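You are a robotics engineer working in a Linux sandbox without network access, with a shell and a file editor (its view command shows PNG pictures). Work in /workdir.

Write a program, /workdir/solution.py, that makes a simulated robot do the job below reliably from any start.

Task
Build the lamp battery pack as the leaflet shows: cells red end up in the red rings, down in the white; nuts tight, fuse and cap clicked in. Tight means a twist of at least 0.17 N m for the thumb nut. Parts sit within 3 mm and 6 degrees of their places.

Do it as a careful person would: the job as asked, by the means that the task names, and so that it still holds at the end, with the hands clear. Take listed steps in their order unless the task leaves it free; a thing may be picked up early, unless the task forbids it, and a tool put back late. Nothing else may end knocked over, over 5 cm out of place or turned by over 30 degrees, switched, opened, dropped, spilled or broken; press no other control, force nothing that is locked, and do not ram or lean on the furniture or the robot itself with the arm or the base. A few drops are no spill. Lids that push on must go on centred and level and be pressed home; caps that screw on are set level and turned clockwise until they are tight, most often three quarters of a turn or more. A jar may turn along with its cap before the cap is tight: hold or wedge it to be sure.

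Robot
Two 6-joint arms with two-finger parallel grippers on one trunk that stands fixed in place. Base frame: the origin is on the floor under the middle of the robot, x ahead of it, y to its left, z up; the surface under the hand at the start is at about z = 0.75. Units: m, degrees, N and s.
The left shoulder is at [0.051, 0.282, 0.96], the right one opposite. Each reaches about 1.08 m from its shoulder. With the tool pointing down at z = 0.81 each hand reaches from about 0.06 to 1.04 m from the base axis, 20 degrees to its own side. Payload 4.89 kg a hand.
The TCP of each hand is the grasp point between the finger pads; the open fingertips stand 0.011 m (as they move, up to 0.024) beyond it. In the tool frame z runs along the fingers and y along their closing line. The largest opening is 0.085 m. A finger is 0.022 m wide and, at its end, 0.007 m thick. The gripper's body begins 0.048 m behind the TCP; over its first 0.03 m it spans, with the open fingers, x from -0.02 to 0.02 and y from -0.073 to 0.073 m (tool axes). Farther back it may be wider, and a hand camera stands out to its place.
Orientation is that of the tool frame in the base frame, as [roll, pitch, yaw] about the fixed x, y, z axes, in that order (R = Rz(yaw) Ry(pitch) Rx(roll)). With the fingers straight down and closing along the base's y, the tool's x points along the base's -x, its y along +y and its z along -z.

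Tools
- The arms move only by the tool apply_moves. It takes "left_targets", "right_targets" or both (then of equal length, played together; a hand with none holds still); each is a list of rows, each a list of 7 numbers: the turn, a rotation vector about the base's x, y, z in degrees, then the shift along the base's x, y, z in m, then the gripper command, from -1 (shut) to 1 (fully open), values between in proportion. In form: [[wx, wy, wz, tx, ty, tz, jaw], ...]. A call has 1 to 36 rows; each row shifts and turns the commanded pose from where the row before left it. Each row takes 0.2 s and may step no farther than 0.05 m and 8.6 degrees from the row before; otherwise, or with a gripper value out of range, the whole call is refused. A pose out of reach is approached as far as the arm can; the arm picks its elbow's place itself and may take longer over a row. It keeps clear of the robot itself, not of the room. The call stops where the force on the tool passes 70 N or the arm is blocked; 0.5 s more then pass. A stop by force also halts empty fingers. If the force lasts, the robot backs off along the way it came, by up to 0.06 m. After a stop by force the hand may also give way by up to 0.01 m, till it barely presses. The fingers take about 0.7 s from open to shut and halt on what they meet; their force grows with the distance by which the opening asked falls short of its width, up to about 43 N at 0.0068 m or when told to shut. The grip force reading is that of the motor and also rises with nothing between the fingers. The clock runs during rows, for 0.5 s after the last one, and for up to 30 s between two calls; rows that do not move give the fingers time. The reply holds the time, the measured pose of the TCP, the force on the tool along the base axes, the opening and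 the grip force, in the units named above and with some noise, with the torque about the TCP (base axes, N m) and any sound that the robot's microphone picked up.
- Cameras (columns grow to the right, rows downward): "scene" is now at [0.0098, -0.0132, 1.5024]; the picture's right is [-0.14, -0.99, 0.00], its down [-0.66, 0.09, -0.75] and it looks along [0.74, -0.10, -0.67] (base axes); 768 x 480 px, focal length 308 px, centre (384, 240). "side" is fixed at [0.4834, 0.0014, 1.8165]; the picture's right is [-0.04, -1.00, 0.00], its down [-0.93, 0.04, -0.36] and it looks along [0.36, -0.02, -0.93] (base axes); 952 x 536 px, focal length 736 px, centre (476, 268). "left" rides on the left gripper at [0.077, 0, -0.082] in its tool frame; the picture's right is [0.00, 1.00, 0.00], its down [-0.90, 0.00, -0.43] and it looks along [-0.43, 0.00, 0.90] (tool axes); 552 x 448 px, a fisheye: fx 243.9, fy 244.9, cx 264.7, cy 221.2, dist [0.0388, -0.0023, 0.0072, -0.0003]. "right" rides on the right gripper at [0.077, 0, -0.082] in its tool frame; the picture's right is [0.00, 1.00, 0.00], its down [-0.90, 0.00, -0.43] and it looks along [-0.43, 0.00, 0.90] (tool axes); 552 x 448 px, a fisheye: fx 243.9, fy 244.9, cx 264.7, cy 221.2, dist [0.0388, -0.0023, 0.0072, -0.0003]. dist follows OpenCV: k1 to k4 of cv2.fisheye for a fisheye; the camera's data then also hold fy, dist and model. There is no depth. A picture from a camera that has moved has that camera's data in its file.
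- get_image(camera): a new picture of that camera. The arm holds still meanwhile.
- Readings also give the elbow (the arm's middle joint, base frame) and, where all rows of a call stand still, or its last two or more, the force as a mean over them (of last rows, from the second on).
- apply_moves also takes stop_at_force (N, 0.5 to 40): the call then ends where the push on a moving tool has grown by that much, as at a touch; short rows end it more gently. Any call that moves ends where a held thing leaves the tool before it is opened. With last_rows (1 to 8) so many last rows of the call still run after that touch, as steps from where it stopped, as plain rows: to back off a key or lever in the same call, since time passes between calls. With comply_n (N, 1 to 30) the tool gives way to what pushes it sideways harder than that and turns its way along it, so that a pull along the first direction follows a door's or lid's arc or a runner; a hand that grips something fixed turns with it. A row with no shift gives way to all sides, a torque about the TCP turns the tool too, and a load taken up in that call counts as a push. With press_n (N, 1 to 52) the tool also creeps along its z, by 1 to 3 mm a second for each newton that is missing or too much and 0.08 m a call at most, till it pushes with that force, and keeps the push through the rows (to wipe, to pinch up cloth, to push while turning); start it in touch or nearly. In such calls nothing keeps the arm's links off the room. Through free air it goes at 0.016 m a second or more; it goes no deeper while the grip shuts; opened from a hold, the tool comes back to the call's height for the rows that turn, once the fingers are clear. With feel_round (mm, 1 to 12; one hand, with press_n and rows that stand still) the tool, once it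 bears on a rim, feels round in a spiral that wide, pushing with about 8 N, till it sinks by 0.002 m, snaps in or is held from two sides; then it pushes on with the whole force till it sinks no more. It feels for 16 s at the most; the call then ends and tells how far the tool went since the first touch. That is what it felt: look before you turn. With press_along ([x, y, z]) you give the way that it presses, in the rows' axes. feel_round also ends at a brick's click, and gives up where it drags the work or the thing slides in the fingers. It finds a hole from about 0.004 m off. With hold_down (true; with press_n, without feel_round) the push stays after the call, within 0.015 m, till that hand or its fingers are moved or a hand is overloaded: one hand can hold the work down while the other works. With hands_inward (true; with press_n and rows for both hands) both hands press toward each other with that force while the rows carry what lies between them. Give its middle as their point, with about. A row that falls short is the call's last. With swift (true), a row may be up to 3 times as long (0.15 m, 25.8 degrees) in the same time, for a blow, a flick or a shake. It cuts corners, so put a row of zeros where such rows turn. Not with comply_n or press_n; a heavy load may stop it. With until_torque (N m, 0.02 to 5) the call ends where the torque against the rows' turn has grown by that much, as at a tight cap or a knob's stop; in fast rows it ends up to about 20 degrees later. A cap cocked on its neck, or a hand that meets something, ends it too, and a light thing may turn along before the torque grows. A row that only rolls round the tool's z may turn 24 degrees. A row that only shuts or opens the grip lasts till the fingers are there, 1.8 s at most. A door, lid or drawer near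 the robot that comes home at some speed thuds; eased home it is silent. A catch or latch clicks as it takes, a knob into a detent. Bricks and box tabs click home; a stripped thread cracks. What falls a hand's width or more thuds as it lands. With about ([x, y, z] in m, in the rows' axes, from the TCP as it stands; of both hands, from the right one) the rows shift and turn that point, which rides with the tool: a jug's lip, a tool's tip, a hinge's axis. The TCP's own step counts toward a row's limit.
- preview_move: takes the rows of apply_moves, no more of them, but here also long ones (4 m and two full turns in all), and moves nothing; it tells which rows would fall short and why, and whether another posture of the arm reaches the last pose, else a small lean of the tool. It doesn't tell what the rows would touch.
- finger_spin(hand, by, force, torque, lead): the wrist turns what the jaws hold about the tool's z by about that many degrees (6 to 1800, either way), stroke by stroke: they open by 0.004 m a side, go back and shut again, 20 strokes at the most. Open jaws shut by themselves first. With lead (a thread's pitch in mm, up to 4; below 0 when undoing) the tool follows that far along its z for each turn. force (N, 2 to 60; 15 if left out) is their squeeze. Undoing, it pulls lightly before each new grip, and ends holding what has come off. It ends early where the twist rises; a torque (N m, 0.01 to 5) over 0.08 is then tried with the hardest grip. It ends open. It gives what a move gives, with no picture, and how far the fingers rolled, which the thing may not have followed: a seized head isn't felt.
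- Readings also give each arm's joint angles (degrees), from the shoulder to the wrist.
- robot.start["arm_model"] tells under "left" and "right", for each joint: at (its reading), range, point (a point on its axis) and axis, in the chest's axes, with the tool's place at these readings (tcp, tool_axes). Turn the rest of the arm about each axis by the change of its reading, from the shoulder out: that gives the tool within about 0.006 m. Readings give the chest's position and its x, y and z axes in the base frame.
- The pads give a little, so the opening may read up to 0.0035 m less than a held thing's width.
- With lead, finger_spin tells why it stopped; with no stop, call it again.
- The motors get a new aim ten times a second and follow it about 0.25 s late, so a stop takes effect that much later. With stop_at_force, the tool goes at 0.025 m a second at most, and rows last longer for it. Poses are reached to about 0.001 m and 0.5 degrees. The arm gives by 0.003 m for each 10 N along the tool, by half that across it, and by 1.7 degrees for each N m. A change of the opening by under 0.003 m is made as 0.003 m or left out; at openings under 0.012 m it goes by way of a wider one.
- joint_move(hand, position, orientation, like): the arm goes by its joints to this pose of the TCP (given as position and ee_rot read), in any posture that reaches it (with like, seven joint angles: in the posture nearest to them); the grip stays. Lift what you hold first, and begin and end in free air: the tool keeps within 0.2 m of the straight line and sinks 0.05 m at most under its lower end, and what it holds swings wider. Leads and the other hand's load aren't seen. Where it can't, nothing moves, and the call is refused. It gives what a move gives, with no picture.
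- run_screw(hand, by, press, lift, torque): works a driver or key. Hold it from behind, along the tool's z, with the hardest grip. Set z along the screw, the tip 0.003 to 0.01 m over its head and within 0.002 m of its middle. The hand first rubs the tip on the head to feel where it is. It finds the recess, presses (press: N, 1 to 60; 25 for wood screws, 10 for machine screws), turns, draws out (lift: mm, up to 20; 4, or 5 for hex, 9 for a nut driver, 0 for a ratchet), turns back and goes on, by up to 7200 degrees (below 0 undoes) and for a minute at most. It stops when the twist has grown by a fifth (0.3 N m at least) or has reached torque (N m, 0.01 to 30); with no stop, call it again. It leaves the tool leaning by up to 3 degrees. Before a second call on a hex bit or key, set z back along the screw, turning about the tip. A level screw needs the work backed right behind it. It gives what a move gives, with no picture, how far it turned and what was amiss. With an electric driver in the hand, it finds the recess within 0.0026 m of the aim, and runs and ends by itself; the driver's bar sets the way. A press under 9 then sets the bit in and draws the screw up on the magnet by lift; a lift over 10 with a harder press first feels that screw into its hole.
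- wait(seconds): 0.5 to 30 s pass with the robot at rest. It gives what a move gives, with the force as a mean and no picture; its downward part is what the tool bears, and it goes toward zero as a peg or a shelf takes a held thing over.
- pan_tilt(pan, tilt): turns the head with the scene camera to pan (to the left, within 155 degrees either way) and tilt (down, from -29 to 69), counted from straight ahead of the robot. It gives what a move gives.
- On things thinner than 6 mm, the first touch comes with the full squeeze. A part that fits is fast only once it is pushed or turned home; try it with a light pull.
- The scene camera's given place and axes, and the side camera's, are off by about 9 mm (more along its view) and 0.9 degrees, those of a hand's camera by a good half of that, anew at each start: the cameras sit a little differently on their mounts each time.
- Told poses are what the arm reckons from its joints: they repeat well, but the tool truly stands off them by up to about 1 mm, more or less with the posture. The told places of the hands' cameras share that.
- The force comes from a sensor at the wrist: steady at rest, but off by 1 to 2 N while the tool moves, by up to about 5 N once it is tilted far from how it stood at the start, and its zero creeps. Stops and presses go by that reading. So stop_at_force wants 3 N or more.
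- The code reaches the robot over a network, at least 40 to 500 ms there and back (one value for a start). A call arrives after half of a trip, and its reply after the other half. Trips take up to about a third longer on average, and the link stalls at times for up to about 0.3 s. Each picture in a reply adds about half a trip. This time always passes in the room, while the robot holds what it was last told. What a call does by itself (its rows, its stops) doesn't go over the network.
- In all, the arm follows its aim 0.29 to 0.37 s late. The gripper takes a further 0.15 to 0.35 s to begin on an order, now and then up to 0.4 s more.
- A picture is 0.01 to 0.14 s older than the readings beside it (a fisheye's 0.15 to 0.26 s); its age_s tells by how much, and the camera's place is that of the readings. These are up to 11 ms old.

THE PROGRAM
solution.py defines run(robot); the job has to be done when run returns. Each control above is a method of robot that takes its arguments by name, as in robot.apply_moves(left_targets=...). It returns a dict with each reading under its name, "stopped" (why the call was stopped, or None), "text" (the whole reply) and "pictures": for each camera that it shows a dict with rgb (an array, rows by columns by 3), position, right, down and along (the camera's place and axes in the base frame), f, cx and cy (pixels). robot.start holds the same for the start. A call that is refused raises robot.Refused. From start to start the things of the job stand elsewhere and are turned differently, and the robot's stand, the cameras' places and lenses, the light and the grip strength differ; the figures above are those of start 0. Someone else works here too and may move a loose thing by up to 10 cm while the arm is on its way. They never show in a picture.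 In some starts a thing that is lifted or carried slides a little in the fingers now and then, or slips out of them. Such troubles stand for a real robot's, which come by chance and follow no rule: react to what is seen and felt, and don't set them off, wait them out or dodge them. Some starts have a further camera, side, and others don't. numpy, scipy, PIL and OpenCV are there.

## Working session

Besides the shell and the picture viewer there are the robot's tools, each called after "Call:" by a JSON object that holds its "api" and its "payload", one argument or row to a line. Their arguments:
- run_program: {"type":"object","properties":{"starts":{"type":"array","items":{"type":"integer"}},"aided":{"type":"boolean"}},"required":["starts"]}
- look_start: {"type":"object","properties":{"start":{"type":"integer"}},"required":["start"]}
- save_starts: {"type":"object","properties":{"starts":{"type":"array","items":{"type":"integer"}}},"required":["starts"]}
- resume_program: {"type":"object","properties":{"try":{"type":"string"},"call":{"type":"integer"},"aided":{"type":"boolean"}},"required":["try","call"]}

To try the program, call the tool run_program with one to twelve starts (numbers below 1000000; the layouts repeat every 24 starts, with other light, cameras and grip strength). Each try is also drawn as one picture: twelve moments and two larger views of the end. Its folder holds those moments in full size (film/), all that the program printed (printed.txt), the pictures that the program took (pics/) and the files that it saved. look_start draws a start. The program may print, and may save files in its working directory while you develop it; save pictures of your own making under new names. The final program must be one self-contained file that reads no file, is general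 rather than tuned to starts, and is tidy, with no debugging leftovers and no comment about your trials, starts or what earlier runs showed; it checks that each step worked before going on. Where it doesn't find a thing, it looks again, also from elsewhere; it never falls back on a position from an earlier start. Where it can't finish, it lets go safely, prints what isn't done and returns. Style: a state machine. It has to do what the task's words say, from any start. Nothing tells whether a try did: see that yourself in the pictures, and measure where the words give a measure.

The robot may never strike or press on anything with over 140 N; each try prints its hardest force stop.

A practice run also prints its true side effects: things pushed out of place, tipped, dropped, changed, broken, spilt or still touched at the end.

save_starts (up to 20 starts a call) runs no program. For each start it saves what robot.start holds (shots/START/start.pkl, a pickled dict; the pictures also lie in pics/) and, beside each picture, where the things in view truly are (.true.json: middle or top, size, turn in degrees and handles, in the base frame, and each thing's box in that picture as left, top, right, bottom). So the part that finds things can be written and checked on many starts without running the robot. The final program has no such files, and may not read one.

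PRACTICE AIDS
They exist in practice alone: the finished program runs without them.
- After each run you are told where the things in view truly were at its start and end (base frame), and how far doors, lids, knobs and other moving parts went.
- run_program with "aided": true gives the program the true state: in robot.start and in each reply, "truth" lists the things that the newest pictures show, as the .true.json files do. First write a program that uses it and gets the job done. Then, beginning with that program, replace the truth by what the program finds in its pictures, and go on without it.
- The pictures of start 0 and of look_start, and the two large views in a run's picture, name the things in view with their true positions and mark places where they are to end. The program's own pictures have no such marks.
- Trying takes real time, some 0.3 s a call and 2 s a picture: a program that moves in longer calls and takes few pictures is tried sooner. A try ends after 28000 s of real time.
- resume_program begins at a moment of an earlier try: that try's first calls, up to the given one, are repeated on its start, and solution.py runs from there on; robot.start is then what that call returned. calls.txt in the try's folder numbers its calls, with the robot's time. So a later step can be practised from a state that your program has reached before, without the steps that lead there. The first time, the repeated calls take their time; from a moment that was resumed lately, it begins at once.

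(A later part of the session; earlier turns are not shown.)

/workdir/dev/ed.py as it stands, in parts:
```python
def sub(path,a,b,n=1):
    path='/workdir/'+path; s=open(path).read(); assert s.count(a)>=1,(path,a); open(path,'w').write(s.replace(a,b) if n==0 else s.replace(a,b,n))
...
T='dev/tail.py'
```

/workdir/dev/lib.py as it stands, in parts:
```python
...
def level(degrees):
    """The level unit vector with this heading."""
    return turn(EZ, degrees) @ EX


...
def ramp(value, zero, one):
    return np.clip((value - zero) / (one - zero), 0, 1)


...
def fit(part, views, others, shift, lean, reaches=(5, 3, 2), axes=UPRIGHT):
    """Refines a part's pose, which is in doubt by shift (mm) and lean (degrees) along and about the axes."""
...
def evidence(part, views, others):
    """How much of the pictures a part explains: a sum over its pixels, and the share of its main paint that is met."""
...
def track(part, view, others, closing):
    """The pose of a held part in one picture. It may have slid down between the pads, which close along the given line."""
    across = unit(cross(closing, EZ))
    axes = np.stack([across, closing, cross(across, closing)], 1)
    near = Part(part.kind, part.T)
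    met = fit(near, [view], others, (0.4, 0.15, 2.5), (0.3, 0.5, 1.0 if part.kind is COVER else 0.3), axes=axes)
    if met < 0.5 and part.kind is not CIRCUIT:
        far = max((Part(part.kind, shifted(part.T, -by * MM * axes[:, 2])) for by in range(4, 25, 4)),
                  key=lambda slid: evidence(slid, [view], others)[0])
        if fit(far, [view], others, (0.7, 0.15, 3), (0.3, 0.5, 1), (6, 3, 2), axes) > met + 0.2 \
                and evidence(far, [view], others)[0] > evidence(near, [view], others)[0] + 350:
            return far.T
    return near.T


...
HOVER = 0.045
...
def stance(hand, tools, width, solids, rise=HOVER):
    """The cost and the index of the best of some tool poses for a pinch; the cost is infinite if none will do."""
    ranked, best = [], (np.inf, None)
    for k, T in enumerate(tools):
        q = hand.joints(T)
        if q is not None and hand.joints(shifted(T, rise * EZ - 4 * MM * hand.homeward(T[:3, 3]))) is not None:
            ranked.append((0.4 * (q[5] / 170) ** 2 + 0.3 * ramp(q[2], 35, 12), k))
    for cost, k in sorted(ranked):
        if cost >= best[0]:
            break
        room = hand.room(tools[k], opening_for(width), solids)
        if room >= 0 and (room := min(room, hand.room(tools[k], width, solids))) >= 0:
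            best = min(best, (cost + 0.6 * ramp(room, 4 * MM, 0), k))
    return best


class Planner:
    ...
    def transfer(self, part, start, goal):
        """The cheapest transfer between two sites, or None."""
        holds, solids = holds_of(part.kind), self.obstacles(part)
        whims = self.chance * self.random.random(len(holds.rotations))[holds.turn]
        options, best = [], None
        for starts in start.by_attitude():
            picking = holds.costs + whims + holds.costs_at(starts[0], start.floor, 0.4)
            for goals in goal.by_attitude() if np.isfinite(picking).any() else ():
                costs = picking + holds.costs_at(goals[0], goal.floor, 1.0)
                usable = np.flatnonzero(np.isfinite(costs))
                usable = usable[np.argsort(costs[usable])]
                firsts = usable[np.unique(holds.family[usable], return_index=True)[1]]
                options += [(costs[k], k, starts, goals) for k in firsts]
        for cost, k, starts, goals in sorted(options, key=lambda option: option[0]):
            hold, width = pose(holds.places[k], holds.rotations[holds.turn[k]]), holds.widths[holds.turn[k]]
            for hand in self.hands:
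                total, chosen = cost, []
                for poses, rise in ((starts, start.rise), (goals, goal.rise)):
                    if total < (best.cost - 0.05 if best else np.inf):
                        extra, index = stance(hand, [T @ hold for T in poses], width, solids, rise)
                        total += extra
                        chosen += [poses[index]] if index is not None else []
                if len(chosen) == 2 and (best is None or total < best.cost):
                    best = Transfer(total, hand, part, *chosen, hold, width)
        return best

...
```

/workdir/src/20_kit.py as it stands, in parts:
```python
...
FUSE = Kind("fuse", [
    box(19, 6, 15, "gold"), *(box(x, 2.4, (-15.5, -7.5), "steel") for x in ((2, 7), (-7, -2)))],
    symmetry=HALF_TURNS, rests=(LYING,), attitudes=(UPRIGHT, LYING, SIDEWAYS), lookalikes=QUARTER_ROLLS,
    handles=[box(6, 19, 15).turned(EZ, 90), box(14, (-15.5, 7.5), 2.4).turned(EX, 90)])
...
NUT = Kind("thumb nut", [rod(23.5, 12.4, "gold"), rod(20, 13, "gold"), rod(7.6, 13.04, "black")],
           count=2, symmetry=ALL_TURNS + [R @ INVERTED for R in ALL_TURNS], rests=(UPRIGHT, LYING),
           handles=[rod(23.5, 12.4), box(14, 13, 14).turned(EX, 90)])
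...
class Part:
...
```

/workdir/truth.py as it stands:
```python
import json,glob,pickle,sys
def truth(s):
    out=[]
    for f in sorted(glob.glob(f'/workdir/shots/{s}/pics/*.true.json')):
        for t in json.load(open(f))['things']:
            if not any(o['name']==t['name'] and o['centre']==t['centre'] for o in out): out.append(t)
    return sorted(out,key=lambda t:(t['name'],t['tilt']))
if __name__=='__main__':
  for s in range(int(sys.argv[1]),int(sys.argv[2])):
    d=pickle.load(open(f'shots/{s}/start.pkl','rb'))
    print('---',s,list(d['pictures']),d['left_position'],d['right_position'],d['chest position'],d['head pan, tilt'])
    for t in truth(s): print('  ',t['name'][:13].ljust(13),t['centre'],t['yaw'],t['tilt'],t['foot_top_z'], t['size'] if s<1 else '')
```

```bash
cd /workdir; cat src/47_find.py src/50_hand.py; cat dev/tail.py; cat build.sh
```

```text
# --------------------------------------------------------------------------- finding parts

VOXEL = 4 * MM
WHOLE_TABLE = (np.array([-0.44, -0.6, TABLE_LEVEL + 3 * MM]), np.array([0.32, 0.6, 0.085]))


def climb(score, positions, rotations, shift, lean, rounds=5, brood=360):
    """The pose with the best score, by random steps that shrink from round to round."""
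    random = np.random.default_rng(0)
    for scale in 0.6 ** np.arange(rounds):
        parents = np.arange(brood) % len(positions)
        fresh = (np.arange(brood) >= len(positions))[:, None] * scale
        positions = positions[parents] + random.normal(size=(brood, 3)) * shift * fresh
        rotations = Rotation.from_rotvec(random.normal(size=(brood, 3)) * lean * fresh, True).as_matrix() @ rotations[parents]
        best = np.argsort(-score(positions, rotations))[:12]
        positions, rotations = positions[best], rotations[best]
    return pose(positions[0], rotations[0])


def scattered(cloud, positions, rotations):
    """A cloud of points at each of many poses."""
    return cloud @ rotations.transpose(0, 2, 1) + positions[:, None]


def guesses(kind, centre, views):
    """Poses that fill a kind's paint about a point: standing and lying, flat and askew, either way up."""
    main = kind.main
    clouds = {solid.paint: solid.moved(inverse(main.T)).skin(solid.half.max() / 2.5)
              for solid in kind.solids[:2 if kind is PLATE else 1]}
    shift = main.half.max() / 4 * np.array([1, 1, 0.6])
    ground = BOARD_LEVEL if (np.abs(centre[:2]) < FIXTURES[1].half[:2] - kind.radius).all() else TABLE_LEVEL

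    def score(positions, rotations):
        total = 0
        for paint, cloud in clouds.items():
            points = scattered(cloud, positions, rotations).astype(np.float32)
            sunk = np.maximum(ground - points[..., 2].min(1), 0)
            total += np.mean([view.suits(paint, view.project(points)).mean(1) for view in views], 0) - 30 * sunk
        return total

    for attitude in kind.attitudes:
        rotations = np.array([turn(EZ, yaw) @ attitude for yaw in range(-90, 90, 15)])
        poses = [climb(score, np.tile(centre, (12, 1)), rotations, shift, (0, 0, 10))]
        poses.append(climb(score, poses[0][None, :3, 3], poses[0][None, :3, :3], shift / 3, 20))
        if kind is FUSE:   # its body is nearly square
            poses.append(pose(poses[0][:3, 3], turn(EZ, 90) @ poses[0][:3, :3]))
        for T, flip in itertools.product(poses, [UPRIGHT] if kind.wide or kind is NUT else [UPRIGHT, INVERTED]):
            yield Part(kind, T @ pose(rotation=flip) @ inverse(main.T))


def gaps_below(part, others):
    """How far a part's lowest point is above what lies beneath it, at a few spots."""
    skin = part.skin()
    ends = skin[np.r_[skin[:, :2].argmin(0), skin[:, :2].argmax(0)]]
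    spots = (ends + part.position) * (0.5, 0.5, 0) + skin[:, 2].max() * EZ
    return np.array([cast(others, spot, -EZ[None])[0][0] for spot in spots]) - np.ptp(skin[:, 2])


def refit(part, views, others, shift):
    """Fits a resting part, which counts as flat unless leaning suits the pictures clearly better."""
    flat, askew = Part(part.kind, part.levelled()), Part(part.kind, part.T)
    met = 0.0
    if part.lean < 30:
        gap, doubt = min(gaps_below(flat, others), key=abs), shift
        if abs(gap) < 3.5 * MM:   # it lies on something known
            flat.T, doubt = shifted(flat.T, -gap * EZ), (shift, shift, 0.4)
        met, part.T = fit(flat, views, others, doubt, (0.3, 0.3, 2 * shift)), flat.T
    if met < 0.9:
        leaning = [fit(askew, views, others, shift, 15, reaches) for reaches in ((6, 4), (4, 3, 2))][-1]
        if leaning > met + (0.15 if part.kind is CAP or 0 < met < 0.45 else 0.07):
            part.T, met = askew.T, leaning
    return met


def credit(part, views, others, shift):
    """Fits a guess at a part and tells how well it then accounts for the pictures; zero if it can't be so."""
    kind, flat = part.kind, part.lean < 1
    outlined = fit(part, views, others, shift, (0.3, 0.3, 2 * shift) if flat else 2.5 * shift)
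    total, painted = evidence(part, views, others)
    bulky = [solid for solid in others if solid.half[0] > 4 * MM or kind is not NUT]   # a nut may sit round a stud or a peg
    ground = [solid for solid in others if solid.half[0] > 0.02] if kind is CAP else FIXTURES[:2]
    headlong = kind is CIRCUIT and part.axis[2] < -0.9   # it stands only in a slot, the right way up
    if headlong or clearance(part.position[None], bulky) < -1.5 * MM or outlined < 0.2 or painted < 0.25:
        return 0.0
    unsunk = ramp(clearance(part.skin(), ground), -6 * MM, -1.5 * MM)
    if kind in (COVER, CAP):   # their outlines say little about which way up they are
        outlined = outlined ** 0.2 * (creases(part, views, others) ** 0.7 if kind is CAP else 1)
    return (total + min(0.03 * total, 50) * part.axis[2]) * outlined * unsunk * (1 if flat else 0.85)


def identify(kinds, centre, views, others):
    """The part that best accounts for a patch of paint about a point, or None."""
    views = sorted((v for v in views if v.sees(centre[None], others)[0]), key=lambda v: np.linalg.norm(v.eye - centre))[:7]
    credits = {}
    for kind in kinds if len(views) > 1 else ():
        weighed = [(*evidence(part, views, others), part) for part in guesses(kind, centre, views)]
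        parts = [part for _, painted, part in sorted(weighed, key=lambda entry: -entry[0]) if painted > 0.25]
        flat, askew = [p for p in parts if p.lean < 1], [p for p in parts if p.lean >= 1]
        credits.update({part: credit(part, views, others, 6) for part in flat[:2 if kind.main.round else 4] + askew[:2]})
    if max(credits.values(), default=0) <= 0:
        return None
    best = max(credits, key=credits.get)
    frame = best.kind.main.T
    for R in best.kind.lookalikes:
        twin = Part(best.kind, best.T @ frame @ pose(rotation=R) @ inverse(frame))
        credits[twin] = credit(twin, views, others, 4)
    part = max(credits, key=credits.get)
    outlined = refit(part, views, others, 4)
    return part if outlined > 0.42 and outlined * evidence(part, views, others)[1] > 0.2 else None


def discover(wanted, views, others, region=WHOLE_TABLE):
    """Finds loose parts in a region. Wanted is a list of kinds, one entry for each part that is looked for."""
    wanted, others, found = list(wanted), list(others), []
    voxels = np.mgrid[tuple(slice(a, b, VOXEL) for a, b in zip(*region))].astype(np.float32)
    shape, voxels = voxels.shape[1:], voxels.reshape(3, -1).T
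    paints = list(dict.fromkeys(kind.main.paint for kind in KINDS if kind in wanted))
    votes, framed = np.zeros((len(paints), len(voxels)), np.float32), np.zeros(len(voxels), np.float32)
    for view in views:
        near = np.flatnonzero(np.linalg.norm(voxels - view.eye, axis=1) < 0.45)
        pixels = view.project(voxels[near])
        inside = view.frames(pixels)
        near, (columns, rows) = near[inside], pixels[inside].round().astype(int).T
        framed[near] += 1
        for tally, paint in zip(votes, paints):
            tally[near] += view.tint(paint)[rows, columns] / 255

    for tally, paint in zip(votes, paints):
        likely = np.flatnonzero(tally > np.maximum(1.5, 0.3 * framed))
        likely = likely[np.min([s.distance(voxels[likely]) for s in others], 0) > (5 * MM if paint == "knob" else MM)]
        if not len(likely):
            continue
        seen = np.array([view.sees(voxels[likely], others) for view in views])
        suits = np.array([view.suits(paint, view.project(voxels[likely])) for view in views])
        filled = np.zeros(len(voxels), np.float32)
        filled[likely] = ramp((suits * seen).sum(0) / (seen.sum(0) + 1), 0.35, 0.85)
        failures = 0
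        while failures < 6 and (kinds := [k for k in KINDS if k in wanted and k.main.paint == paint]):
            size = min(kind.main.half.max() for kind in kinds)
            dense = ndimage.gaussian_filter(filled.reshape(shape), 0.4 * size / VOXEL, mode="constant").ravel()
            if filled.max() < 0.2:
                break
            centre = voxels[dense.argmax()].astype(float)
            part = identify(kinds, centre, views, others)
            spent = np.linalg.norm(voxels[likely] - centre, axis=1) < (0.5 if part else 1.3) * size
            if part:
                spent |= np.min([s.distance(voxels[likely]) for s in part.solids()], 0) < 2 * VOXEL
                wanted.remove(part.kind)
                others += part.solids()
                found.append(part)
            failures += part is None
            filled[likely[spent]] = 0
    return found


def find_leaflet(views, others):
    """The leaflet that leans behind the board, known by its white lower margin over the table; or None."""
    face = LEAFLET.main.T[:3, :3]
    along, up = np.linspace(-0.2, 0.2, 21), np.linspace(0.015, 0.075, 5)
    inner, outer = (np.array([(0, y, 5 * MM + inset) for y in along] + [(0, s * (0.21 - inset), z) for s in (1, -1) for z in up]) @ face.T
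                    for inset in (4 * MM, -5 * MM))
    views = [view for view in views if view.eye[0] > -0.12]

    def score(positions, rotations):
        total = 0
        for view, (cloud, sign) in itertools.product(views, ((inner, 1), (outer, -1))):
            pixels = view.project(scattered(cloud, positions, rotations))
            total += sign * (view.suits("white", pixels) * view.frames(pixels)).sum(1)
        return total

    grid = np.array(list(itertools.product(np.arange(0.17, 0.26, 0.012), np.arange(-0.3, 0.3, 0.012), [TABLE_LEVEL])))
    leaflet = Part(LEAFLET, climb(score, grid, np.tile(UPRIGHT, (len(grid), 1, 1)), (0.01, 0.01, 0), (0, 0, 5), 6, 600))
    outlined = fit(leaflet, views, others, (5, 5, 1), (0.1, 3, 2), (8, 5, 3))
    return leaflet if outlined > 0.25 else None


# --------------------------------------------------------------------------- moving

FINGER_MARGIN, BODY_MARGIN, ARM_MARGIN = 0.4 * MM, 3 * MM, 70 * MM
ROW_SHIFT, ROW_TURN, ROWS_PER_CALL = 0.04, 8.0, 36
PRESSES = (18, 32, 50)
DOWN = [0.0, 0.0, -1.0]


class Setback(Exception):
    """A step did not go as planned."""


class Link:
    """The robot and its newest readings."""

    def __init__(self, robot):
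        self.robot = robot
        self.readings = robot.start
        self.sounds = ""

    def call(self, control, **arguments):
        try:
            reply = getattr(self.robot, control)(**arguments)
        except self.robot.Refused as refusal:
            raise Setback(f"{control} was refused: {refusal}") from None
        if "left_position" in reply:
            self.readings = reply
            self.sounds += "".join(line for line in reply["text"].splitlines() if line.startswith("heard"))
        return reply

    @property
    def clicked(self):
        return "snap" in self.sounds or "click" in self.sounds


def between(A, B, shift=ROW_SHIFT):
    """Poses along the straight way from A (left out) to B."""
    spin = rotation_vector(B[:3, :3] @ A[:3, :3].T)
    way, angle = B[:3, 3] - A[:3, 3], np.linalg.norm(spin)
    count = max(1, math.ceil(max(np.linalg.norm(way) / shift, angle / ROW_TURN)))
    return [pose(A[:3, 3] + way * t, turn(unit(spin), angle * t) @ A[:3, :3]) for t in np.arange(1, count + 1) / count]


class Hand:
    """One arm with its gripper and camera. Poses are in the jig's frame."""

    def __init__(self, link, side):
        self.link, self.side, self.sign = link, side, SIDES[side]
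        self.kinematics = Kinematics(side, link.readings["chest position"])
        self.jig = pose((0.8, 0, TABLE_HEIGHT - TABLE_LEVEL))   # the jig's frame, as this arm reckons it
        self.mount = pose()     # the camera's true frame in its told frame
        self.grey = np.full(3, 110.0)   # the camera's reading of a grey as light as the holder
        self.asked = min(self.opening, FULL_OPENING)
        self.load = None        # the part that is held
        self.grip = None        # its pose in the tool's frame, as last measured
        self.settled = None     # that pose when it was taken, or after its last slide
        self.pinched = 0.0      # the opening at which it was taken

    def reading(self, name):
        return self.link.readings[f"{self.side}_{name}"]

    @property
    def opening(self):
        return self.reading("gripper_width")

    @property
    def told(self):
        return pose(self.reading("position"), Rotation.from_euler("xyz", self.reading("ee_rot"), True).as_matrix())

    @property
    def T(self):
        return inverse(self.jig) @ self.told

    @property
    def emptied(self):
        return self.opening < self.pinched - max(MM, 0.2 * self.pinched)

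    @property
    def shoulder(self):
        return transform(inverse(self.jig), self.kinematics.base * self.kinematics.mirror)

    def joints(self, T):
        return self.kinematics.solve(self.jig @ T)

    def homeward(self, point):
        """The level direction from a point towards this arm's shoulder."""
        return unit((self.shoulder - point) * (1, 1, 0))

    def room(self, T, opening, solids, load=None):
        """How much room beyond the margins the arm has at a pose; below zero where it has none."""
        q = self.joints(T)
        if q is None:
            return -1.0
        fingers, body = gripper_points(round(opening / MM))
        spine = transform(inverse(self.jig), self.kinematics.forward(q)[1])
        tests = [(transform(T, fingers), FINGER_MARGIN), (transform(T, body), BODY_MARGIN), (spine, ARM_MARGIN)]
        if load is not None:
            tests.append((transform(T, load), 0))
        least = 1.0
        for points, margin in tests:
            least = min(least, clearance(points, solids, margin + 0.03) - margin)
            if least < 0:
                break
        return least

    def follow(self, poses, rest=0, **options):
        """Goes through the poses, a row each, and rests for some rows; returns the last reply."""
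        jaw = 2 * self.asked / FULL_OPENING - 1
        told = [self.told] + [self.jig @ T for T in poses]
        rows = [[*rotation_vector(B[:3, :3] @ A[:3, :3].T), *(B[:3, 3] - A[:3, 3]), jaw] for A, B in zip(told, told[1:])]
        rows = np.array(rows + [[0] * 6 + [jaw]] * rest, float).tolist()
        for first in range(0, len(rows), ROWS_PER_CALL):
            reply = self.link.call("apply_moves", **{f"{self.side}_targets": rows[first:first + ROWS_PER_CALL]}, **options)
            if reply["stopped"]:
                break
        return reply

    def go(self, poses):
        stopped = self.follow(poses, rest=1)["stopped"]
        self.check_load()
        if stopped:
            raise Setback(stopped)

    def set_opening(self, opening):
        self.asked = float(np.clip(opening, 0, FULL_OPENING))
        return self.follow([], rest=1)

    def slide(self, T, shift=0.015):
        """Goes straight to a pose through free air."""
        self.go(between(self.T, T, shift))

    def home_in(self, T):
        """Goes to a pose nearby, unless the step is finer than the arm resolves."""
        distance, angle = mismatch(self.T, T)
        if distance > 0.6 * MM or angle > 0.4:
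            self.slide(T)

    def rise(self, height):
        T = shifted(self.T, height * EZ)
        self.slide(T, 8 * MM)
        if self.T[2, 3] < T[2, 3] - 3 * MM:   # the first part of the way only eased a push
            self.slide(T, 8 * MM)

    def lower(self, T, step=4 * MM, force=5):
        """Goes straight towards a pose until it touches something; returns the height that is then left."""
        self.follow(between(self.T, T, step), stop_at_force=force)
        self.check_load()
        return self.T[2, 3] - T[2, 3]

    def push_down(self, force, **options):
        """Presses straight down; returns why the robot ended the push early, if it did."""
        return self.follow([], 6, press_n=force, press_along=DOWN, **options)["stopped"] or ""

    def press_home(self):
        """Presses ever harder until a click is heard, then eases off."""
        for force in PRESSES:
            if not self.link.clicked:
                self.push_down(force)
        self.push_down(2)

    def check_load(self):
        """Keeps the held part's pose up to date, and objects if it has left the fingers."""
        if self.load is not None:
            self.load.T = self.T @ self.grip
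            if self.emptied:
                raise Setback(f"the {self.load.kind.name} has left the {self.side} hand")

    def look(self):
        return View(self, self.link.call("get_image", camera=self.side)["pictures"][self.side])

    def sweep(self, A, B):
        """Poses from A (left out) to B along which all the joints turn evenly."""
        first, last = self.kinematics.joints(self.jig @ A), self.joints(B)
        if first is None or last is None:
            return None
        back, count = inverse(self.jig), math.ceil(np.abs(last - first).max() / ROW_TURN) + 1
        poses = [A]
        for t in np.arange(1, count + 1) / count:
            poses += between(poses[-1], back @ self.kinematics.forward(first + (last - first) * t)[0])
        return poses[1:]

    def route(self, A, B, opening, solids, load=None):
        """A free way between two poses: up, across and down, if possible above all loose parts. None if there is none."""
        heights = max(A[2, 3], B[2, 3]) + np.array([0, 0.02, 0.04, 0.06, 0.08, 0.1, 0.12, 0.14])
        if np.linalg.norm((B - A)[:2, 3]) > 0.03:
            points = gripper_points(round(opening / MM))[0] if load is None else load
            safe = TALLEST - min((points @ T[2, :3]).min() for T in (A, B))
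            heights = sorted(heights, key=lambda height: (height < safe, abs(height - safe)))
        for wanted, height, slant in itertools.product((10 * MM, 0), heights, (0, 0.5, 1.2)):
            ends = [shifted(T, (height - T[2, 3]) * (EZ + slant * self.homeward(T[:3, 3]))) for T in (A, B)]
            across = self.sweep(*ends)
            if across is None:
                continue
            up, down = between(A, ends[0], 0.02), between(ends[1], B, 0.02)
            spare = [min(wanted, self.room(T, opening, solids, load) - MM) for T in (A, B)]
            fine = [T for a, b in zip(ends[:1] + across, across) for T in between(a, b, 0.02)]
            if all(self.room(T, opening, solids, load) >= least
                   for leg, least in ((up, spare[0]), (down, spare[1]), (fine, min(spare))) for T in leg):
                return up + up[-1:] + across + across[-1:] + down
        return None

    def travel(self, T, solids, opening=None):
        """Goes to a pose by a free way, opening or shutting empty fingers as it goes."""
        load = None if self.load is None else transform(self.grip, self.load.kind.skin)
        way = self.route(self.T, T, max(self.opening, opening or 0), solids, load)
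        if way is None:
            raise Setback(f"no free way for the {self.side} hand")
        if opening is not None:
            self.asked = opening
        self.go(way + way[-1:])

    def viewpoint(self, point, yaw, tilt, distance, solids):
        """A pose from which the camera sees a point, drawn towards the shoulder as far as need be."""
        R = tool_rotation(yaw, tilt)
        for back in np.arange(0, 0.2, 0.02):
            T = pose(point - distance * R[:, 2] + back * self.homeward(point), R)
            if self.joints(shifted(T, (EZ - self.homeward(point)) * 0.008)) is not None \
                    and self.room(T, FULL_OPENING, solids) > 0.012:
                return T
        return None


# ---------------- development hooks (not part of the final program)
import os, pickle, time, traceback, re
_KN={k.name:k for k in KINDS+(HOLDER,)}
_TN={CELL:'battery cell',CIRCUIT:'circuit board',PLATE:'contact plate',COVER:'pack cover',FUSE:'plug fuse',NUT:'thumb nut',CAP:'socket cap',HOLDER:'cell holder'}
_MAXSB,_MAXT=16,3500
class _D: quiet=False; sb=0; t0=0; n=0; job=None; state=''; t=0; y0=None; truth=[]; log=None
np.set_printoptions(precision=1,suppress=True,linewidth=200)
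def _w(*a): print(*a,file=_D.log,flush=True)
def _mid(p):
    k=p.kind.skin; return transform(p.T,(k.min(0)+k.max(0))/2)
def _err(p):
    L=[t for t in _D.truth if t['name']==_TN[p.kind]]
    if not L or _D.y0 is None: return ''
    c=[np.array(t['centre'])-[0.84,_D.y0,0.788] for t in L]; k=int(np.argmin([np.linalg.norm(x-_mid(p)) for x in c]))
    return f"err {(_mid(p)-c[k])*1e3} truetilt {L[k]['tilt']} yaw {L[k]['yaw']}"
def _snap(J):
    return dict(hands=[(h.side,h.jig,h.mount,h.grey,h.asked,None if h.load is None else J.loose.index(h.load),h.grip) for h in J.hands],holder=J.holder.T,loose=[(p.kind.name,p.T) for p in J.loose],
      seats=[None if s.part is None else s.part.T for s in J.seats],fast=[s.fast for s in J.seats],backdrop=[(s.T,s.half,s.round,s.paint) for s in J.backdrop],state=_D.state,n=_D.n,y0=_D.y0,
      part=J.loose.index(J.transfer.part) if J.transfer and J.transfer.part in J.loose else None)
def _restore(J,S):
    J.holder.T=S['holder']; J.loose=[Part(_KN[n],T) for n,T in S['loose']]; J.backdrop=[Solid(*b) for b in S['backdrop']]; J.uncalibrated=[]
    for h,(_,jig,mount,grey,asked,load,grip) in zip(J.hands,S['hands']):
        h.jig,h.mount,h.grey,h.asked,h.grip=jig,mount,grey,asked,grip; h.load=None if load is None else J.loose[load]
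    for s,T in zip(J.seats,S['seats']): s.part=None if T is None else Part(s.kind,T)
    for s,f in zip(J.seats,S.get('fast',[])): s.fast=f
_call=Link.call
def _logged(self,control,**k):
    _D.n+=1
    try: r=_call(self,control,**k)
    except Setback as e: _w(_D.n,control,'REFUSED',e); raise
    if r.get('truth') is not None and control=='get_image': _D.truth=r['truth']
    if control=='get_image': _D.pic=r['pictures'][k['camera']]; return r
    _D.t=r.get('time_s',_D.t); side=k.get('hand') or [x for x in k if x.endswith('_targets')][0][:-8]; h=[h for h in _D.job.hands if h.side==side][0]
    opts={a.replace('stop_at_force','sf'):b for a,b in k.items() if not a.endswith('_targets') and a!='press_along'}
    if control=='finger_spin': _w('stopped:',r['stopped'],'keys',{a:b for a,b in r.items() if not re.match(r'(time_s|left_|right_|chest|head|elbow|truth|text|pictures)',a)},'torque',h.reading('torque'))
    extra=[re.sub(r'stopped in row (\d+) \(\w+ hand\): the force on the tool changed.*',r'TOUCH \1',l).replace(' tool went since the first touch','').replace('; the commanded pose is now the measured one','')[:150] for l in r['text'].split('\n') if not re.match(r"(time_s|left_|right_|chest|head|elbow|truth|stops so far)",l) and l.strip() and "joints allow" not in l]
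    _w(f"  {_D.n} t{_D.t:.0f} {side[0]} rows{len(k.get(side+'_targets',[]))}",opts or '',h.T[:3,3]*1e3,'F',np.array(h.reading('wrist_force')),f"w{h.opening*1e3:.1f}",(f"h{_D.job.height*1e3:.1f}" if _D.state=='insert' else ''),extra or '')
    return r
Link.call=_logged
_look=Hand.look
def _looked(self):
    v=_look(self); pic=dict(_D.pic); pic['rgb']=cv2.imencode('.png',pic['rgb'])[1]
    pickle.dump(dict(pic=pic,told=v.tool,w=v.opening,cam=self.side,snap=_snap(_D.job),truth=_D.truth),open(f'v{_D.n:04d}.pkl','wb')); _w(f'  {_D.n} look'); return v
Hand.look=_looked
_fit=fit
def fit(part,*a,**k):
    T=part.T; m=_fit(part,*a,**k)
    if _D.state not in('survey','search','calibrate') and not _D.quiet: _w(f'      fit {part.kind.name} met {m:.2f}',part.position*1e3,'moved',(part.position-T[:3,3])*1e3,rotation_vector(part.T[:3,:3]@T[:3,:3].T),_err(part))
    return m
_track=track
def track(part,view,others,*a,**k):
    _D.quiet=True; T=_track(part,view,others,*a,**k); q=Part(part.kind,T); m=_fit(Part(part.kind,T),[view],others,0.01,0.01,(2,)); _D.quiet=False
    _w(f'      track {part.kind.name} met {m:.2f}',q.position*1e3,'moved',(q.position-part.position)*1e3,rotation_vector(T[:3,:3]@part.T[:3,:3].T),_err(q)); return T
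def _wrap(name):
    f=getattr(Job,name)
    def g(self):
        _D.state=name; t=time.process_time()
        if name=='choose': pickle.dump(_snap(self),open(f's{_D.n:04d}.pkl','wb'))
        _w(f'== {name} at call {_D.n} t{_D.t:.0f}')
        try: nxt=f(self)
        except Setback as e:
            _w('!! SETBACK',e); _D.sb+=1
            if _D.sb>_MAXSB: raise RuntimeError('dev: too many setbacks')
            raise
        if _D.t-_D.t0>_MAXT: raise RuntimeError('dev: too long')
        if name=='choose' and nxt.__name__=='approach':
            t=self.transfer; _w(f'   PLAN {t.part.kind.name} {t.hand.side}',t.start[:3,3]*1e3,'->',t.goal[:3,3]*1e3,'seat' if self.seat else 'DRAG' if t.slides else 'rest',f'cost {t.cost:.1f} tilts',[round(angle_between((T@t.hold)[:3,2],-EZ)) for T in (t.start,t.goal)],'camera',round(heading((t.goal@t.hold)[:3,0])),'hold',t.hold[:3,3]*1e3)
        if name in('survey','search'): _w('   missing',[k.name for k in self.missing])
        return nxt
    g.__name__=name; setattr(Job,name,g)
for _n in 'calibrate survey search choose approach grasp carry set_down insert release press tighten verify recover finish stow inspect slide'.split():
    if hasattr(Job,_n): _wrap(_n)
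_DROP={}
_travel=Hand.travel
def _dropping(self,T,solids,opening=None):
    k=self.load.kind if self.load else None
    if _D.state=='carry' and _D.rng.random()<_DROP.get(k,0):
        _DROP[k]=0; way=self.route(self.T,T,self.opening,solids,transform(self.grip,k.skin)); n=int(len(way)*_D.rng.random()**2)
        if n: self.go(way[:n])
        _w('EXP drop',k.name,self.load.position*1e3); self.set_opening(self.pinched+0.006); self.follow([],rest=3); self.set_opening(0); self.check_load()
    return _travel(self,T,solids,opening)
Hand.travel=_dropping
def run(robot):
    _D.rng=np.random.default_rng(int(sum(np.sum(p['rgb'],dtype=np.int64) for p in robot.start['pictures'].values())))
    _D.log=open('dev.log','w'); J=_D.job=Job(robot)
    P=[t for t in robot.start.get('truth',[]) if t['name']=='contact plate']
    if P: _D.y0=P[0]['centre'][1]+0.22
    if robot.start['time_s']>5:
        S=pickle.load(open(open('/workdir/dev/resume.txt').read().strip(),'rb')); _restore(J,S); _D.n=S['n']; _D.t=_D.t0=robot.start['time_s']; _D.y0=S['y0']; Job.calibrate=Job.choose
    if os.path.exists('/workdir/dev/exp.py'): exec(open('/workdir/dev/exp.py').read(),globals())
    try: J.run()
    except Exception: _w(traceback.format_exc()); print(traceback.format_exc()[-300:])
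    _w('cpu',time.process_time())
#!/bin/bash
cd /workdir; cat src/*.py > dev/lib.py; cat src/*.py "$@" > solution.py; python3 -m py_compile solution.py && wc -l solution.py
```

```bash
cd /workdir/dev; cat t_tk.py; cat ed.py; ls ../runs | tail -15; df -h /workdir | tail -1
```

```text
"""replay of in-hand tracking: expected pose, tight and loose fits against the truth"""
from vv import *
import re,glob
TN={CELL:'battery cell',CIRCUIT:'circuit board',PLATE:'contact plate',COVER:'pack cover',FUSE:'plug fuse',NUT:'thumb nut',CAP:'socket cap'}
def mid(p):
    k=p.kind.skin; return transform(p.T,(k.min(0)+k.max(0))/2)
def chains(run):
    st=None; out=[]
    for l in open(f'/workdir/runs/{run}/dev.log'):
        if l.startswith('== '):
            st=l.split()[1]
            if st=='grasp': out.append([])
        m=re.match(r'  (\d+) look',l)
        if m and st in('carry','insert','set_down'): out[-1].append(int(m[1]))
    return [c for c in out if c]
def truth(v,p):
    c=[truthT(t,v.y0) for t in v.truth if t['name']==TN[p.kind]]
    return min(c,key=lambda x:np.linalg.norm(x-mid(p))) if c else None
if __name__=='__main__':
  rows=[]
  for run in sys.argv[2:]:
    for ch in chains(run):
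        g0=None
        for k,n in enumerate(ch):
            v=load(run,n); h=v.hand; p=h.load; tool=inverse(h.jig)@v.tool
            if g0 is None: g0=h.grip
            e=Part(p.kind,tool@g0); c=truth(v,e)
            if c is None: continue
            closing=tool[:3,1]; across=unit(cross(closing,EZ)); axes=np.stack([across,closing,cross(across,closing)],1); O=v.others(p); res=[]
            for dz in (0.01,0.6,2.5):
                q=Part(p.kind,e.T); m=fit(q,[v],O,(0.4,0.15,dz) if dz>.1 else 0.01,(0.3,0.5,0.3) if dz>.1 else 0.01,axes=axes); res.append((m,(mid(q)-c)*1e3@axes))
            rows.append((run,n,k,p.kind.name,res,angle_between(v.eye-e.position,EZ),len(Trace(e,v,O,2).points)))
  pickle.dump(rows,open(sys.argv[1],'wb'))
def sub(path,a,b,n=1):
    path='/workdir/'+path; s=open(path).read(); assert s.count(a)>=1,(path,a); open(path,'w').write(s.replace(a,b) if n==0 else s.replace(a,b,n))
G,K,A,C,V,F,H,P,J=['src/%s.py'%n for n in '10_geometry 20_kit 30_arm 40_camera 45_vision 47_find 50_hand 60_plan 70_job'.split()]
T='dev/tail.py'
024_start8
025_start24
026_start31
027_start47
027_start55
027_start57
027_start58
027_start59
027_start60
027_start61
027_start63
027_start64
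027_start65
027_start67
027_start69
/dev/vda        252G  6.5G   75G   8% /
```

```bash
cd /workdir/dev; cat > t_tmp.py <<'EOF'
from ed import *
sub(V,'''    near = Part(part.kind, part.T)
    met = fit(near, [view], others, (0.4, 0.15, 2.5), (0.3''','''    near = Part(part.kind, part.T)
    slid = 0.6 if part.kind in (FUSE, NUT) else 2.5   # a small outline says little about how far away it is
    met = fit(near, [view], others, (0.4, 0.15, slid), (0.3''')
sub(V,'''                  key=lambda slid: evidence(slid, [view], others)[0])''','''                  key=lambda guess: evidence(guess, [view], others)[0])''')
EOF
python3 t_tmp.py; grep -n "stance(" ../src/*.py; grep -n "SETBACK\|PLAN thumb" ../runs/027_start55/dev.log | head -40
```

```text
../src/10_geometry.py:106:    def distance(self, points):
../src/10_geometry.py:180:        least = min(least, solids[k].distance(points).min())
../src/47_find.py:130:        likely = likely[np.min([s.distance(voxels[likely]) for s in others], 0) > (5 * MM if paint == "knob" else MM)]
../src/47_find.py:147:                spent |= np.min([s.distance(voxels[likely]) for s in part.solids()], 0) < 2 * VOXEL
../src/60_plan.py:103:def stance(hand, tools, width, solids, rise=HOVER):
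../src/60_plan.py:145:                        extra, index = stance(hand, [T @ hold for T in poses], width, solids, rise)
../src/60_plan.py:213:                if all(stance(hand, [T @ hold], opening, solids)[1] is not None for T in path):
../src/70_job.py:205:            k = stance(hand, tools, width, self.obstacles(self.seat.part), 0.03)[1]
../src/70_job.py:519:            k = stance(hand, [shifted(T, 2 * MM * EZ) @ inverse(hand.grip) for T in poses], transfer.width, self.obstacles(part))[1]
343:!! SETBACK the cell has left the left hand
688:   PLAN thumb nut left [-225.7 -250.7  -30.9] -> [ 1.1 60.8 77.9] seat cost 1.9 tilts [0, 0] camera 165 hold [ 0.   0.  19.2]
753:   PLAN thumb nut right [ -54.6 -379.   -19.7] -> [  0.5 -59.5  78.1] seat cost 2.0 tilts [0, 0] camera -165 hold [ 0.   0.  18.6]
775:!! SETBACK the thumb nut has left the right hand
792:   PLAN thumb nut right [ -53.9 -363.3  -19.9] -> [  0.5 -59.5  78.1] seat cost 2.5 tilts [0, 0] camera -165 hold [ 0.   0.  19.2]
805:!! SETBACK the fingers met something on their way down to the thumb nut
823:   PLAN thumb nut right [ -54.  -363.6  -20. ] -> [  0.5 -59.5  78.1] seat cost 2.8 tilts [7, 8] camera 135 hold [ 2.7  0.  20.2]
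835:!! SETBACK the fingers met something on their way down to the thumb nut
853:   PLAN thumb nut right [ -53.9 -363.3  -19.7] -> [  0.5 -59.5  78.1] seat cost 2.5 tilts [7, 8] camera 135 hold [ 2.7  0.  20.2]
865:!! SETBACK the fingers met something on their way down to the thumb nut
883:   PLAN thumb nut right [ -53.9 -363.4  -20.1] -> [  0.5 -59.5  78.1] seat cost 2.4 tilts [7, 8] camera 135 hold [ 2.7  0.  20.2]
896:!! SETBACK the fingers met something on their way down to the thumb nut
914:   PLAN thumb nut right [ -53.9 -363.5  -20. ] -> [  0.5 -59.5  78.1] seat cost 2.1 tilts [0, 0] camera -165 hold [ 0.   0.  19.2]
926:!! SETBACK the fingers met something on their way down to the thumb nut
944:   PLAN thumb nut right [ -53.9 -363.2  -19.8] -> [  0.5 -59.5  78.1] seat cost 2.1 tilts [0, 0] camera -165 hold [ 0.   0.  19.2]
957:!! SETBACK the fingers met something on their way down to the thumb nut
975:   PLAN thumb nut right [ -53.9 -363.5  -20. ] -> [  0.5 -59.5  78.1] seat cost 2.8 tilts [8, 7] camera -165 hold [-2.7  0.  20.2]
988:!! SETBACK the fingers met something on their way down to the thumb nut
1006:   PLAN thumb nut right [ -54.  -363.3  -20. ] -> [  0.5 -59.5  78.1] seat cost 2.6 tilts [0, 0] camera -165 hold [ 0.   0.  19.2]
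1019:!! SETBACK the fingers met something on their way down to the thumb nut
1037:   PLAN thumb nut right [ -54.  -363.5  -19.7] -> [  0.5 -59.5  78.1] seat cost 2.1 tilts [0, 0] camera -165 hold [ 0.   0.  19.2]
1049:!! SETBACK the fingers met something on their way down to the thumb nut
1067:   PLAN thumb nut right [ -53.7 -363.6  -20.9] -> [  0.5 -59.5  78.1] seat cost 2.8 tilts [13, 7] camera -165 hold [ 3.1  0.  22.7]
```

```bash
cd /workdir/dev; cat > t_tmp.py <<'EOF'
from ed import *
sub(P,'''def stance(hand, tools, width, solids, rise=HOVER):
    """The cost and the index of the best of some tool poses for a pinch; the cost is infinite if none will do."""
''','''def stance(hand, tools, width, solids, rise=HOVER, shunned=(0, 0, 0)):
    """The cost and the index of the best of some tool poses for a pinch; the cost is infinite if none will do.

    Closing the fingers along the shunned direction costs that vector's length.
    """
''')
sub(P,'''0.3 * ramp(q[2], 35, 12), k))''','''0.3 * ramp(q[2], 35, 12) + abs(T[:3, 1] @ shunned), k))''')
sub(P,'''        options, best = [], None
''','''        shunned = self.chance * level(180 * self.random.random())
        options, best = [], None
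''')
sub(P,'''width, solids, rise)
                        total''','''width, solids, rise, shunned)
                        total''')
EOF
python3 t_tmp.py; cd ..; ./build.sh dev/tail.py; cat dev/plans.sh; sed -n 1,30p dev/t_plan.py
```

```text
2099 solution.py
#!/bin/bash
# plans.sh run [from-call] [to-call]: plans, searches and setbacks
awk -v a=${2:-0} -v b=${3:-99999} '/^== /{c=$5; st=$2; if(st=="search"&&c>=a&&c<=b)print c, "search"} (/PLAN|SETBACK|missing \[.+\]|DRAG|EXP/)&&c>=a&&c<=b{print c, $0} (st=="approach"||st=="grasp")&&/ fit /&&c>=a&&c<=b&&ENVIRON["V"]{print "    ",$0}' runs/$1/dev.log | sed -e 's/  */ /g' -e 's/\[ /[/g' -e "s/'//g" -e 's/\.[0-9]\([] ]\)/\1/g' | cut -c1-170
from off import *
from truth import truth
NAME={'battery cell':CELL,'circuit board':CIRCUIT,'contact plate':PLATE,'pack cover':COVER,'plug fuse':FUSE,'thumb nut':NUT,'socket cap':CAP}
def parts_of(s):
    T=truth(s); y0=[t for t in T if t['name']=='contact plate'][0]['centre'][1]+0.22; P=[]
    for t in T:
        k=NAME.get(t['name'])
        if not k: continue
        R=turn(EZ,t['yaw']+90)@turn(EX,-t['tilt'])
        if k is CIRCUIT: R=np.eye(3)
        if k is CELL and t['tilt']==50: R=turn(EY,50)
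        if k is CELL and abs(t['tilt']-90)<2: R=turn(EZ,t['yaw']+180)@turn(EX,90)
        if k is FUSE: R=turn(EZ,t['yaw']+90)@turn(EX,-90)
        P.append(Part(k,pose(truthT(t,y0)-R@((k.skin.min(0)+k.skin.max(0))/2),R)))
    return y0,P
class R0:
    start={'chest position':[0,0,0.96],'left_gripper_width':0.085,'right_gripper_width':0.085}
def tilt(T): return angle_between(T[:3,2],-EZ)
if __name__=='__main__':
  for s in map(int,sys.argv[1:]):
    y0,P=parts_of(s); J=Job(R0); J.loose=P; J.backdrop=Part(LEAFLET,pose((0.2 if s==12 else 0.19,0,TABLE_LEVEL))).solids()
    for h in J.hands: h.jig=pose((0.84,y0,0.788))
    out=[]; t0=time.time()
    for n in range(40):
        J.inspected=True
        try: st=J.choose()
        except Setback as e: out.append('FAIL '+str(e)); break
        if st.__name__=='finish': break
        t=J.transfer
        if t.slides: out.append("DRAG%s"%((t.goal-t.start)[:3,3]*1e3)); t.part.T=Part(t.part.kind,t.goal).levelled(); t.part.T[2,3]-=t.part.skin()[:,2].min()-BOARD_LEVEL; continue
```

```bash
cd /workdir; echo /workdir/runs/018_start35/s0513.pkl > dev/resume.txt; ls runs/018_start35/s0513.pkl; ls dev/exp.py 2>/dev/null; cd dev; export OMP_NUM_THREADS=1 OPENBLAS_NUM_THREADS=1; timeout 500 python3 t_plan.py 9 21 2>&1 | cut -c1-400
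```

```text
runs/018_start35/s0513.pkl
9 y-11 3s L8>8 R23>23 L23>23 L38>53(6.3) L15>15 L23>23 R23>23 L30>30 boaL15>15 fusR53>38w19(7.6) plaR0>0 covR0>0 nutR0>0 nutR47>45(7.4) capL15>15(5.4)
21 y-11 3s L23>23 R0>0 L15>15 R38>38 L15>15 L23>23 R23>23 L30>30 boaL15>15 fusR8>8*0w19(11.9) fusR60>30w19(6.8) plaR0>0 covR0>0 nutR0>0 nutR0>0 capL15>15(5.4)
```

Call:
{"api": "resume_program", "payload": {
  "try": "018_start35",
  "call": 513,
  "aided": true
}}

```text
start 35: the program ran to its end; ended at 2019 s after 200 calls; force stops 1, the hardest at 70 N; side effects: none; picture: runs/028_start35/film.png
truly, at the start (base frame, m): battery cell middle [0.976, -0.02, 0.794], turned -38.0 degrees; battery cell middle [0.915, 0.075, 0.798], turned -90.0 degrees; battery cell middle [0.962, 0.125, 0.794], turned -103.0 degrees; battery cell middle [0.915, 0.175, 0.798], turned -90.0 degrees; battery cell middle [0.844, -0.041, 0.794], turned 81.0 degrees; battery cell middle [0.855, 0.075, 0.798], turned -90.0 degrees; battery cell middle [0.802, 0.193, 0.794], turned 4.0 degrees; battery cell middle [0.855, 0.125, 0.798], turned -90.0 degrees; circuit board middle [0.75, 0.041, 0.794], turned -90.0 degrees; contact plate middle [0.75, -0.38, 0.779], turned -90.0 degrees; pack cover middle [0.91, -0.43, 0.81], turned -90.0 degrees; plug fuse middle [0.651, -0.126, 0.753], turned 59.0 degrees; thumb nut middle [0.726, -0.584, 0.762], turned 0.0 degrees; thumb nut middle [0.81, -0.483, 0.768], turned -114.0 degrees; socket cap middle [0.75, 0.2, 0.777], turned -90.0 degrees; cell holder middle [0.84, -0.16, 0.814], turned -90.0 degrees
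truly, at the end (base frame, m): battery cell middle [0.818, -0.122, 0.8], turned -54.0 degrees; battery cell middle [0.861, -0.146, 0.8], turned -31.0 degrees; battery cell middle [0.819, -0.171, 0.8], turned -118.0 degrees; battery cell middle [0.819, -0.195, 0.8], turned -165.0 degrees; battery cell middle [0.86, -0.171, 0.8], turned 67.0 degrees; battery cell middle [0.819, -0.146, 0.8], turned -31.0 degrees; battery cell middle [0.86, -0.123, 0.8], turned 50.0 degrees; battery cell middle [0.861, -0.195, 0.8], turned 150.0 degrees; circuit board middle [0.839, -0.079, 0.796], turned -90.0 degrees; contact plate middle [0.839, -0.159, 0.84], turned 90.0 degrees; pack cover middle [0.84, -0.158, 0.822], turned -90.0 degrees; plug fuse middle [0.84, -0.239, 0.792], turned 90.0 degrees; thumb nut middle [0.84, -0.219, 0.86], turned 1.0 degrees; thumb nut middle [0.839, -0.099, 0.86], turned -97.0 degrees; socket cap middle [0.84, -0.158, 0.872], turned -120.0 degrees
The pack is complete.
```

```bash
cd /workdir; dev/plans.sh 028_start35 | head -40; grep -n "70 N\|passed\|force on the tool" runs/028_start35/dev.log | head; grep -n -i "stopped" runs/028_start35/calls.txt | grep -v -i "changed\|none" | head -5; head -3 runs/028_start35/calls.txt; grep -c . runs/028_start35/calls.txt
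```

```text
513 PLAN fuse right [7 -68 3] -> [-240. 159 -35. ] rest cost 10 tilts [15, 15] camera -90 hold [-0. -24 -5. ]
530 PLAN fuse right [-240. 160 -35. ] -> [1 -79 7] seat cost 6 tilts [60, 30] camera -90 hold [-0. -19 19]
569 PLAN contact plate right [-89 -220. -13] -> [1. 0 48. ] seat cost 0 tilts [0, 0] camera -90 hold [0. 3. 25]
593 PLAN cover right [70 -269 13] -> [1. 0 26. ] seat cost 1 tilts [0, 0] camera -180 hold [0. 0. 65]
614 PLAN thumb nut right [-29 -323. -20] -> [0 60 78. ] seat cost 2 tilts [0, 0] camera -165 hold [0. 0. 19]
646 PLAN thumb nut right [-113 -424 -27] -> [1. -58 77] seat cost 3 tilts [53, 37] camera 180 hold [-13 0. 15]
689 PLAN socket cap right [-90 359 -7] -> [-0 1 86] seat cost 5 tilts [8, 8] camera -165 hold [6 0. 22. ]
234:stopped: None keys {'stopped': None, 'stops so far': '1, the hardest at 70 N', 'fingers rolled': 1040.0, 'strokes': 7} torque [-0.03, 0.12, 0.02]
237:stopped: None keys {'stopped': None, 'stops so far': '1, the hardest at 70 N', 'fingers rolled': 900.0, 'strokes': 6} torque [0.16, 0.07, 0.01]
240:stopped: the twist at the wrist rose to the torque asked for keys {'stopped': 'the twist at the wrist rose to the torque asked for', 'stops so far': '1, the hardest at 70 N', 'fingers rolled': 224.0, 'strokes': 4} torque [0.04, 0.14, -0.01]
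299:stopped: None keys {'stopped': None, 'stops so far': '1, the hardest at 70 N', 'fingers rolled': 1050.0, 'strokes': 7} torque [0.03, 0.11, 0.03]
302:stopped: None keys {'stopped': None, 'stops so far': '1, the hardest at 70 N', 'fingers rolled': 900.0, 'strokes': 6} torque [0.13, 0.13, 0.04]
305:stopped: the twist at the wrist rose to the torque asked for keys {'stopped': 'the twist at the wrist rose to the torque asked for', 'stops so far': '1, the hardest at 70 N', 'fingers rolled': 223.0, 'strokes': 4} torque [0.07, 0.17, 0.03]
320:stopped: the twist at the wrist rose to the torque asked for keys {'stopped': 'the twist at the wrist rose to the torque asked for', 'stops so far': '1, the hardest at 70 N', 'fingers rolled': 7.0, 'strokes': 2} torque [0.16, 0.07, 0.03]
1 4.5 s apply_moves
2 8.0 s apply_moves
3 8.1 s get_image
713
```

```bash
cd /workdir; grep -n "70 N\|blocked\|backed" runs/018_start35/dev.log | cut -c1-260 | head -4; sed -n 1,14p runs/028_start35/dev.log | cut -c1-220; grep -c "blocked\|backed" runs/028_start35/dev.log
```

```text
804:  480 t1199 r rows6 {'press_n': 18} [  0.4 -86.3  30.1] F [0.6 0.1 0.1] w0.0  ['stops so far: 1, the hardest at 70 N', 'stopped in row 3 (right hand): the force on the tool passed its limit at 70 N (the readings are from after the stop)']
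805:  481 t1201 r rows6 {'press_n': 32} [  1.1 -86.3  29.4] F [-5.5 -2.9 31.7] w0.0  ['stops so far: 1, the hardest at 70 N']
806:  482 t1203 r rows6 {'press_n': 50} [  1.2 -86.4  29.2] F [-10.6  -3.8  48.9] w0.0  ['stops so far: 1, the hardest at 70 N']
807:  483 t1205 r rows6 {'press_n': 2} [  0.6 -86.1  29.9] F [ 0.1 -0.6  4.6] w0.0  ['stops so far: 1, the hardest at 70 N']
== choose at call 513 t1276
   PLAN fuse right [  7.7 -68.5   3.7] -> [-240.   159.8  -35. ] rest cost 10.7 tilts [15, 15] camera -90 hold [ -0.  -24.5  -5. ]
== approach at call 513 t1276
  514 t1285 r rows36  [  9.1 -73.3  72.5] F [ 0.   0.5 -0.2] w28.8  
  515 t1286 r rows1  [  9.1 -73.3  72.6] F [0.2 0.4 0. ] w28.8  
  516 look
      fit fuse met 0.66 [  7.8 -68.2   2.9] moved [ 0.1  0.2 -0.1] [-0.1  0.   1.4] err [ 0.2 -0.  -0.1] truetilt 90 yaw -161.0
      fit fuse met 0.68 [  7.5 -67.5   1.4] moved [-0.2  0.9 -2.2] [-6.4  0.6  2. ] err [-0.1  0.7 -1.2] truetilt 90 yaw -161.0
      fit fuse met 0.68 [  7.1 -66.2  -0.3] moved [-0.4  1.3 -1.7] [-0.  -1.3 -0.1] err [-0.5  2.  -2.8] truetilt 90 yaw -161.0
      fit fuse met 0.69 [  7.8 -68.1   2.5] moved [-0.1  0.2 -0.4] [-1.2 -0.1  0.1] err [ 0.1  0.2 -0.4] truetilt 90 yaw -161.0
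== grasp at call 516 t1286
  517 t1287 r rows2  [  9.2 -72.6  72.4] F [ 0.6  0.3 -0.5] w28.8  
  518 t1290 r rows12 {'sf': 5} [  9.6 -72.9  26.9] F [1.3 0.  0.2] w28.8  
  519 look
0
```

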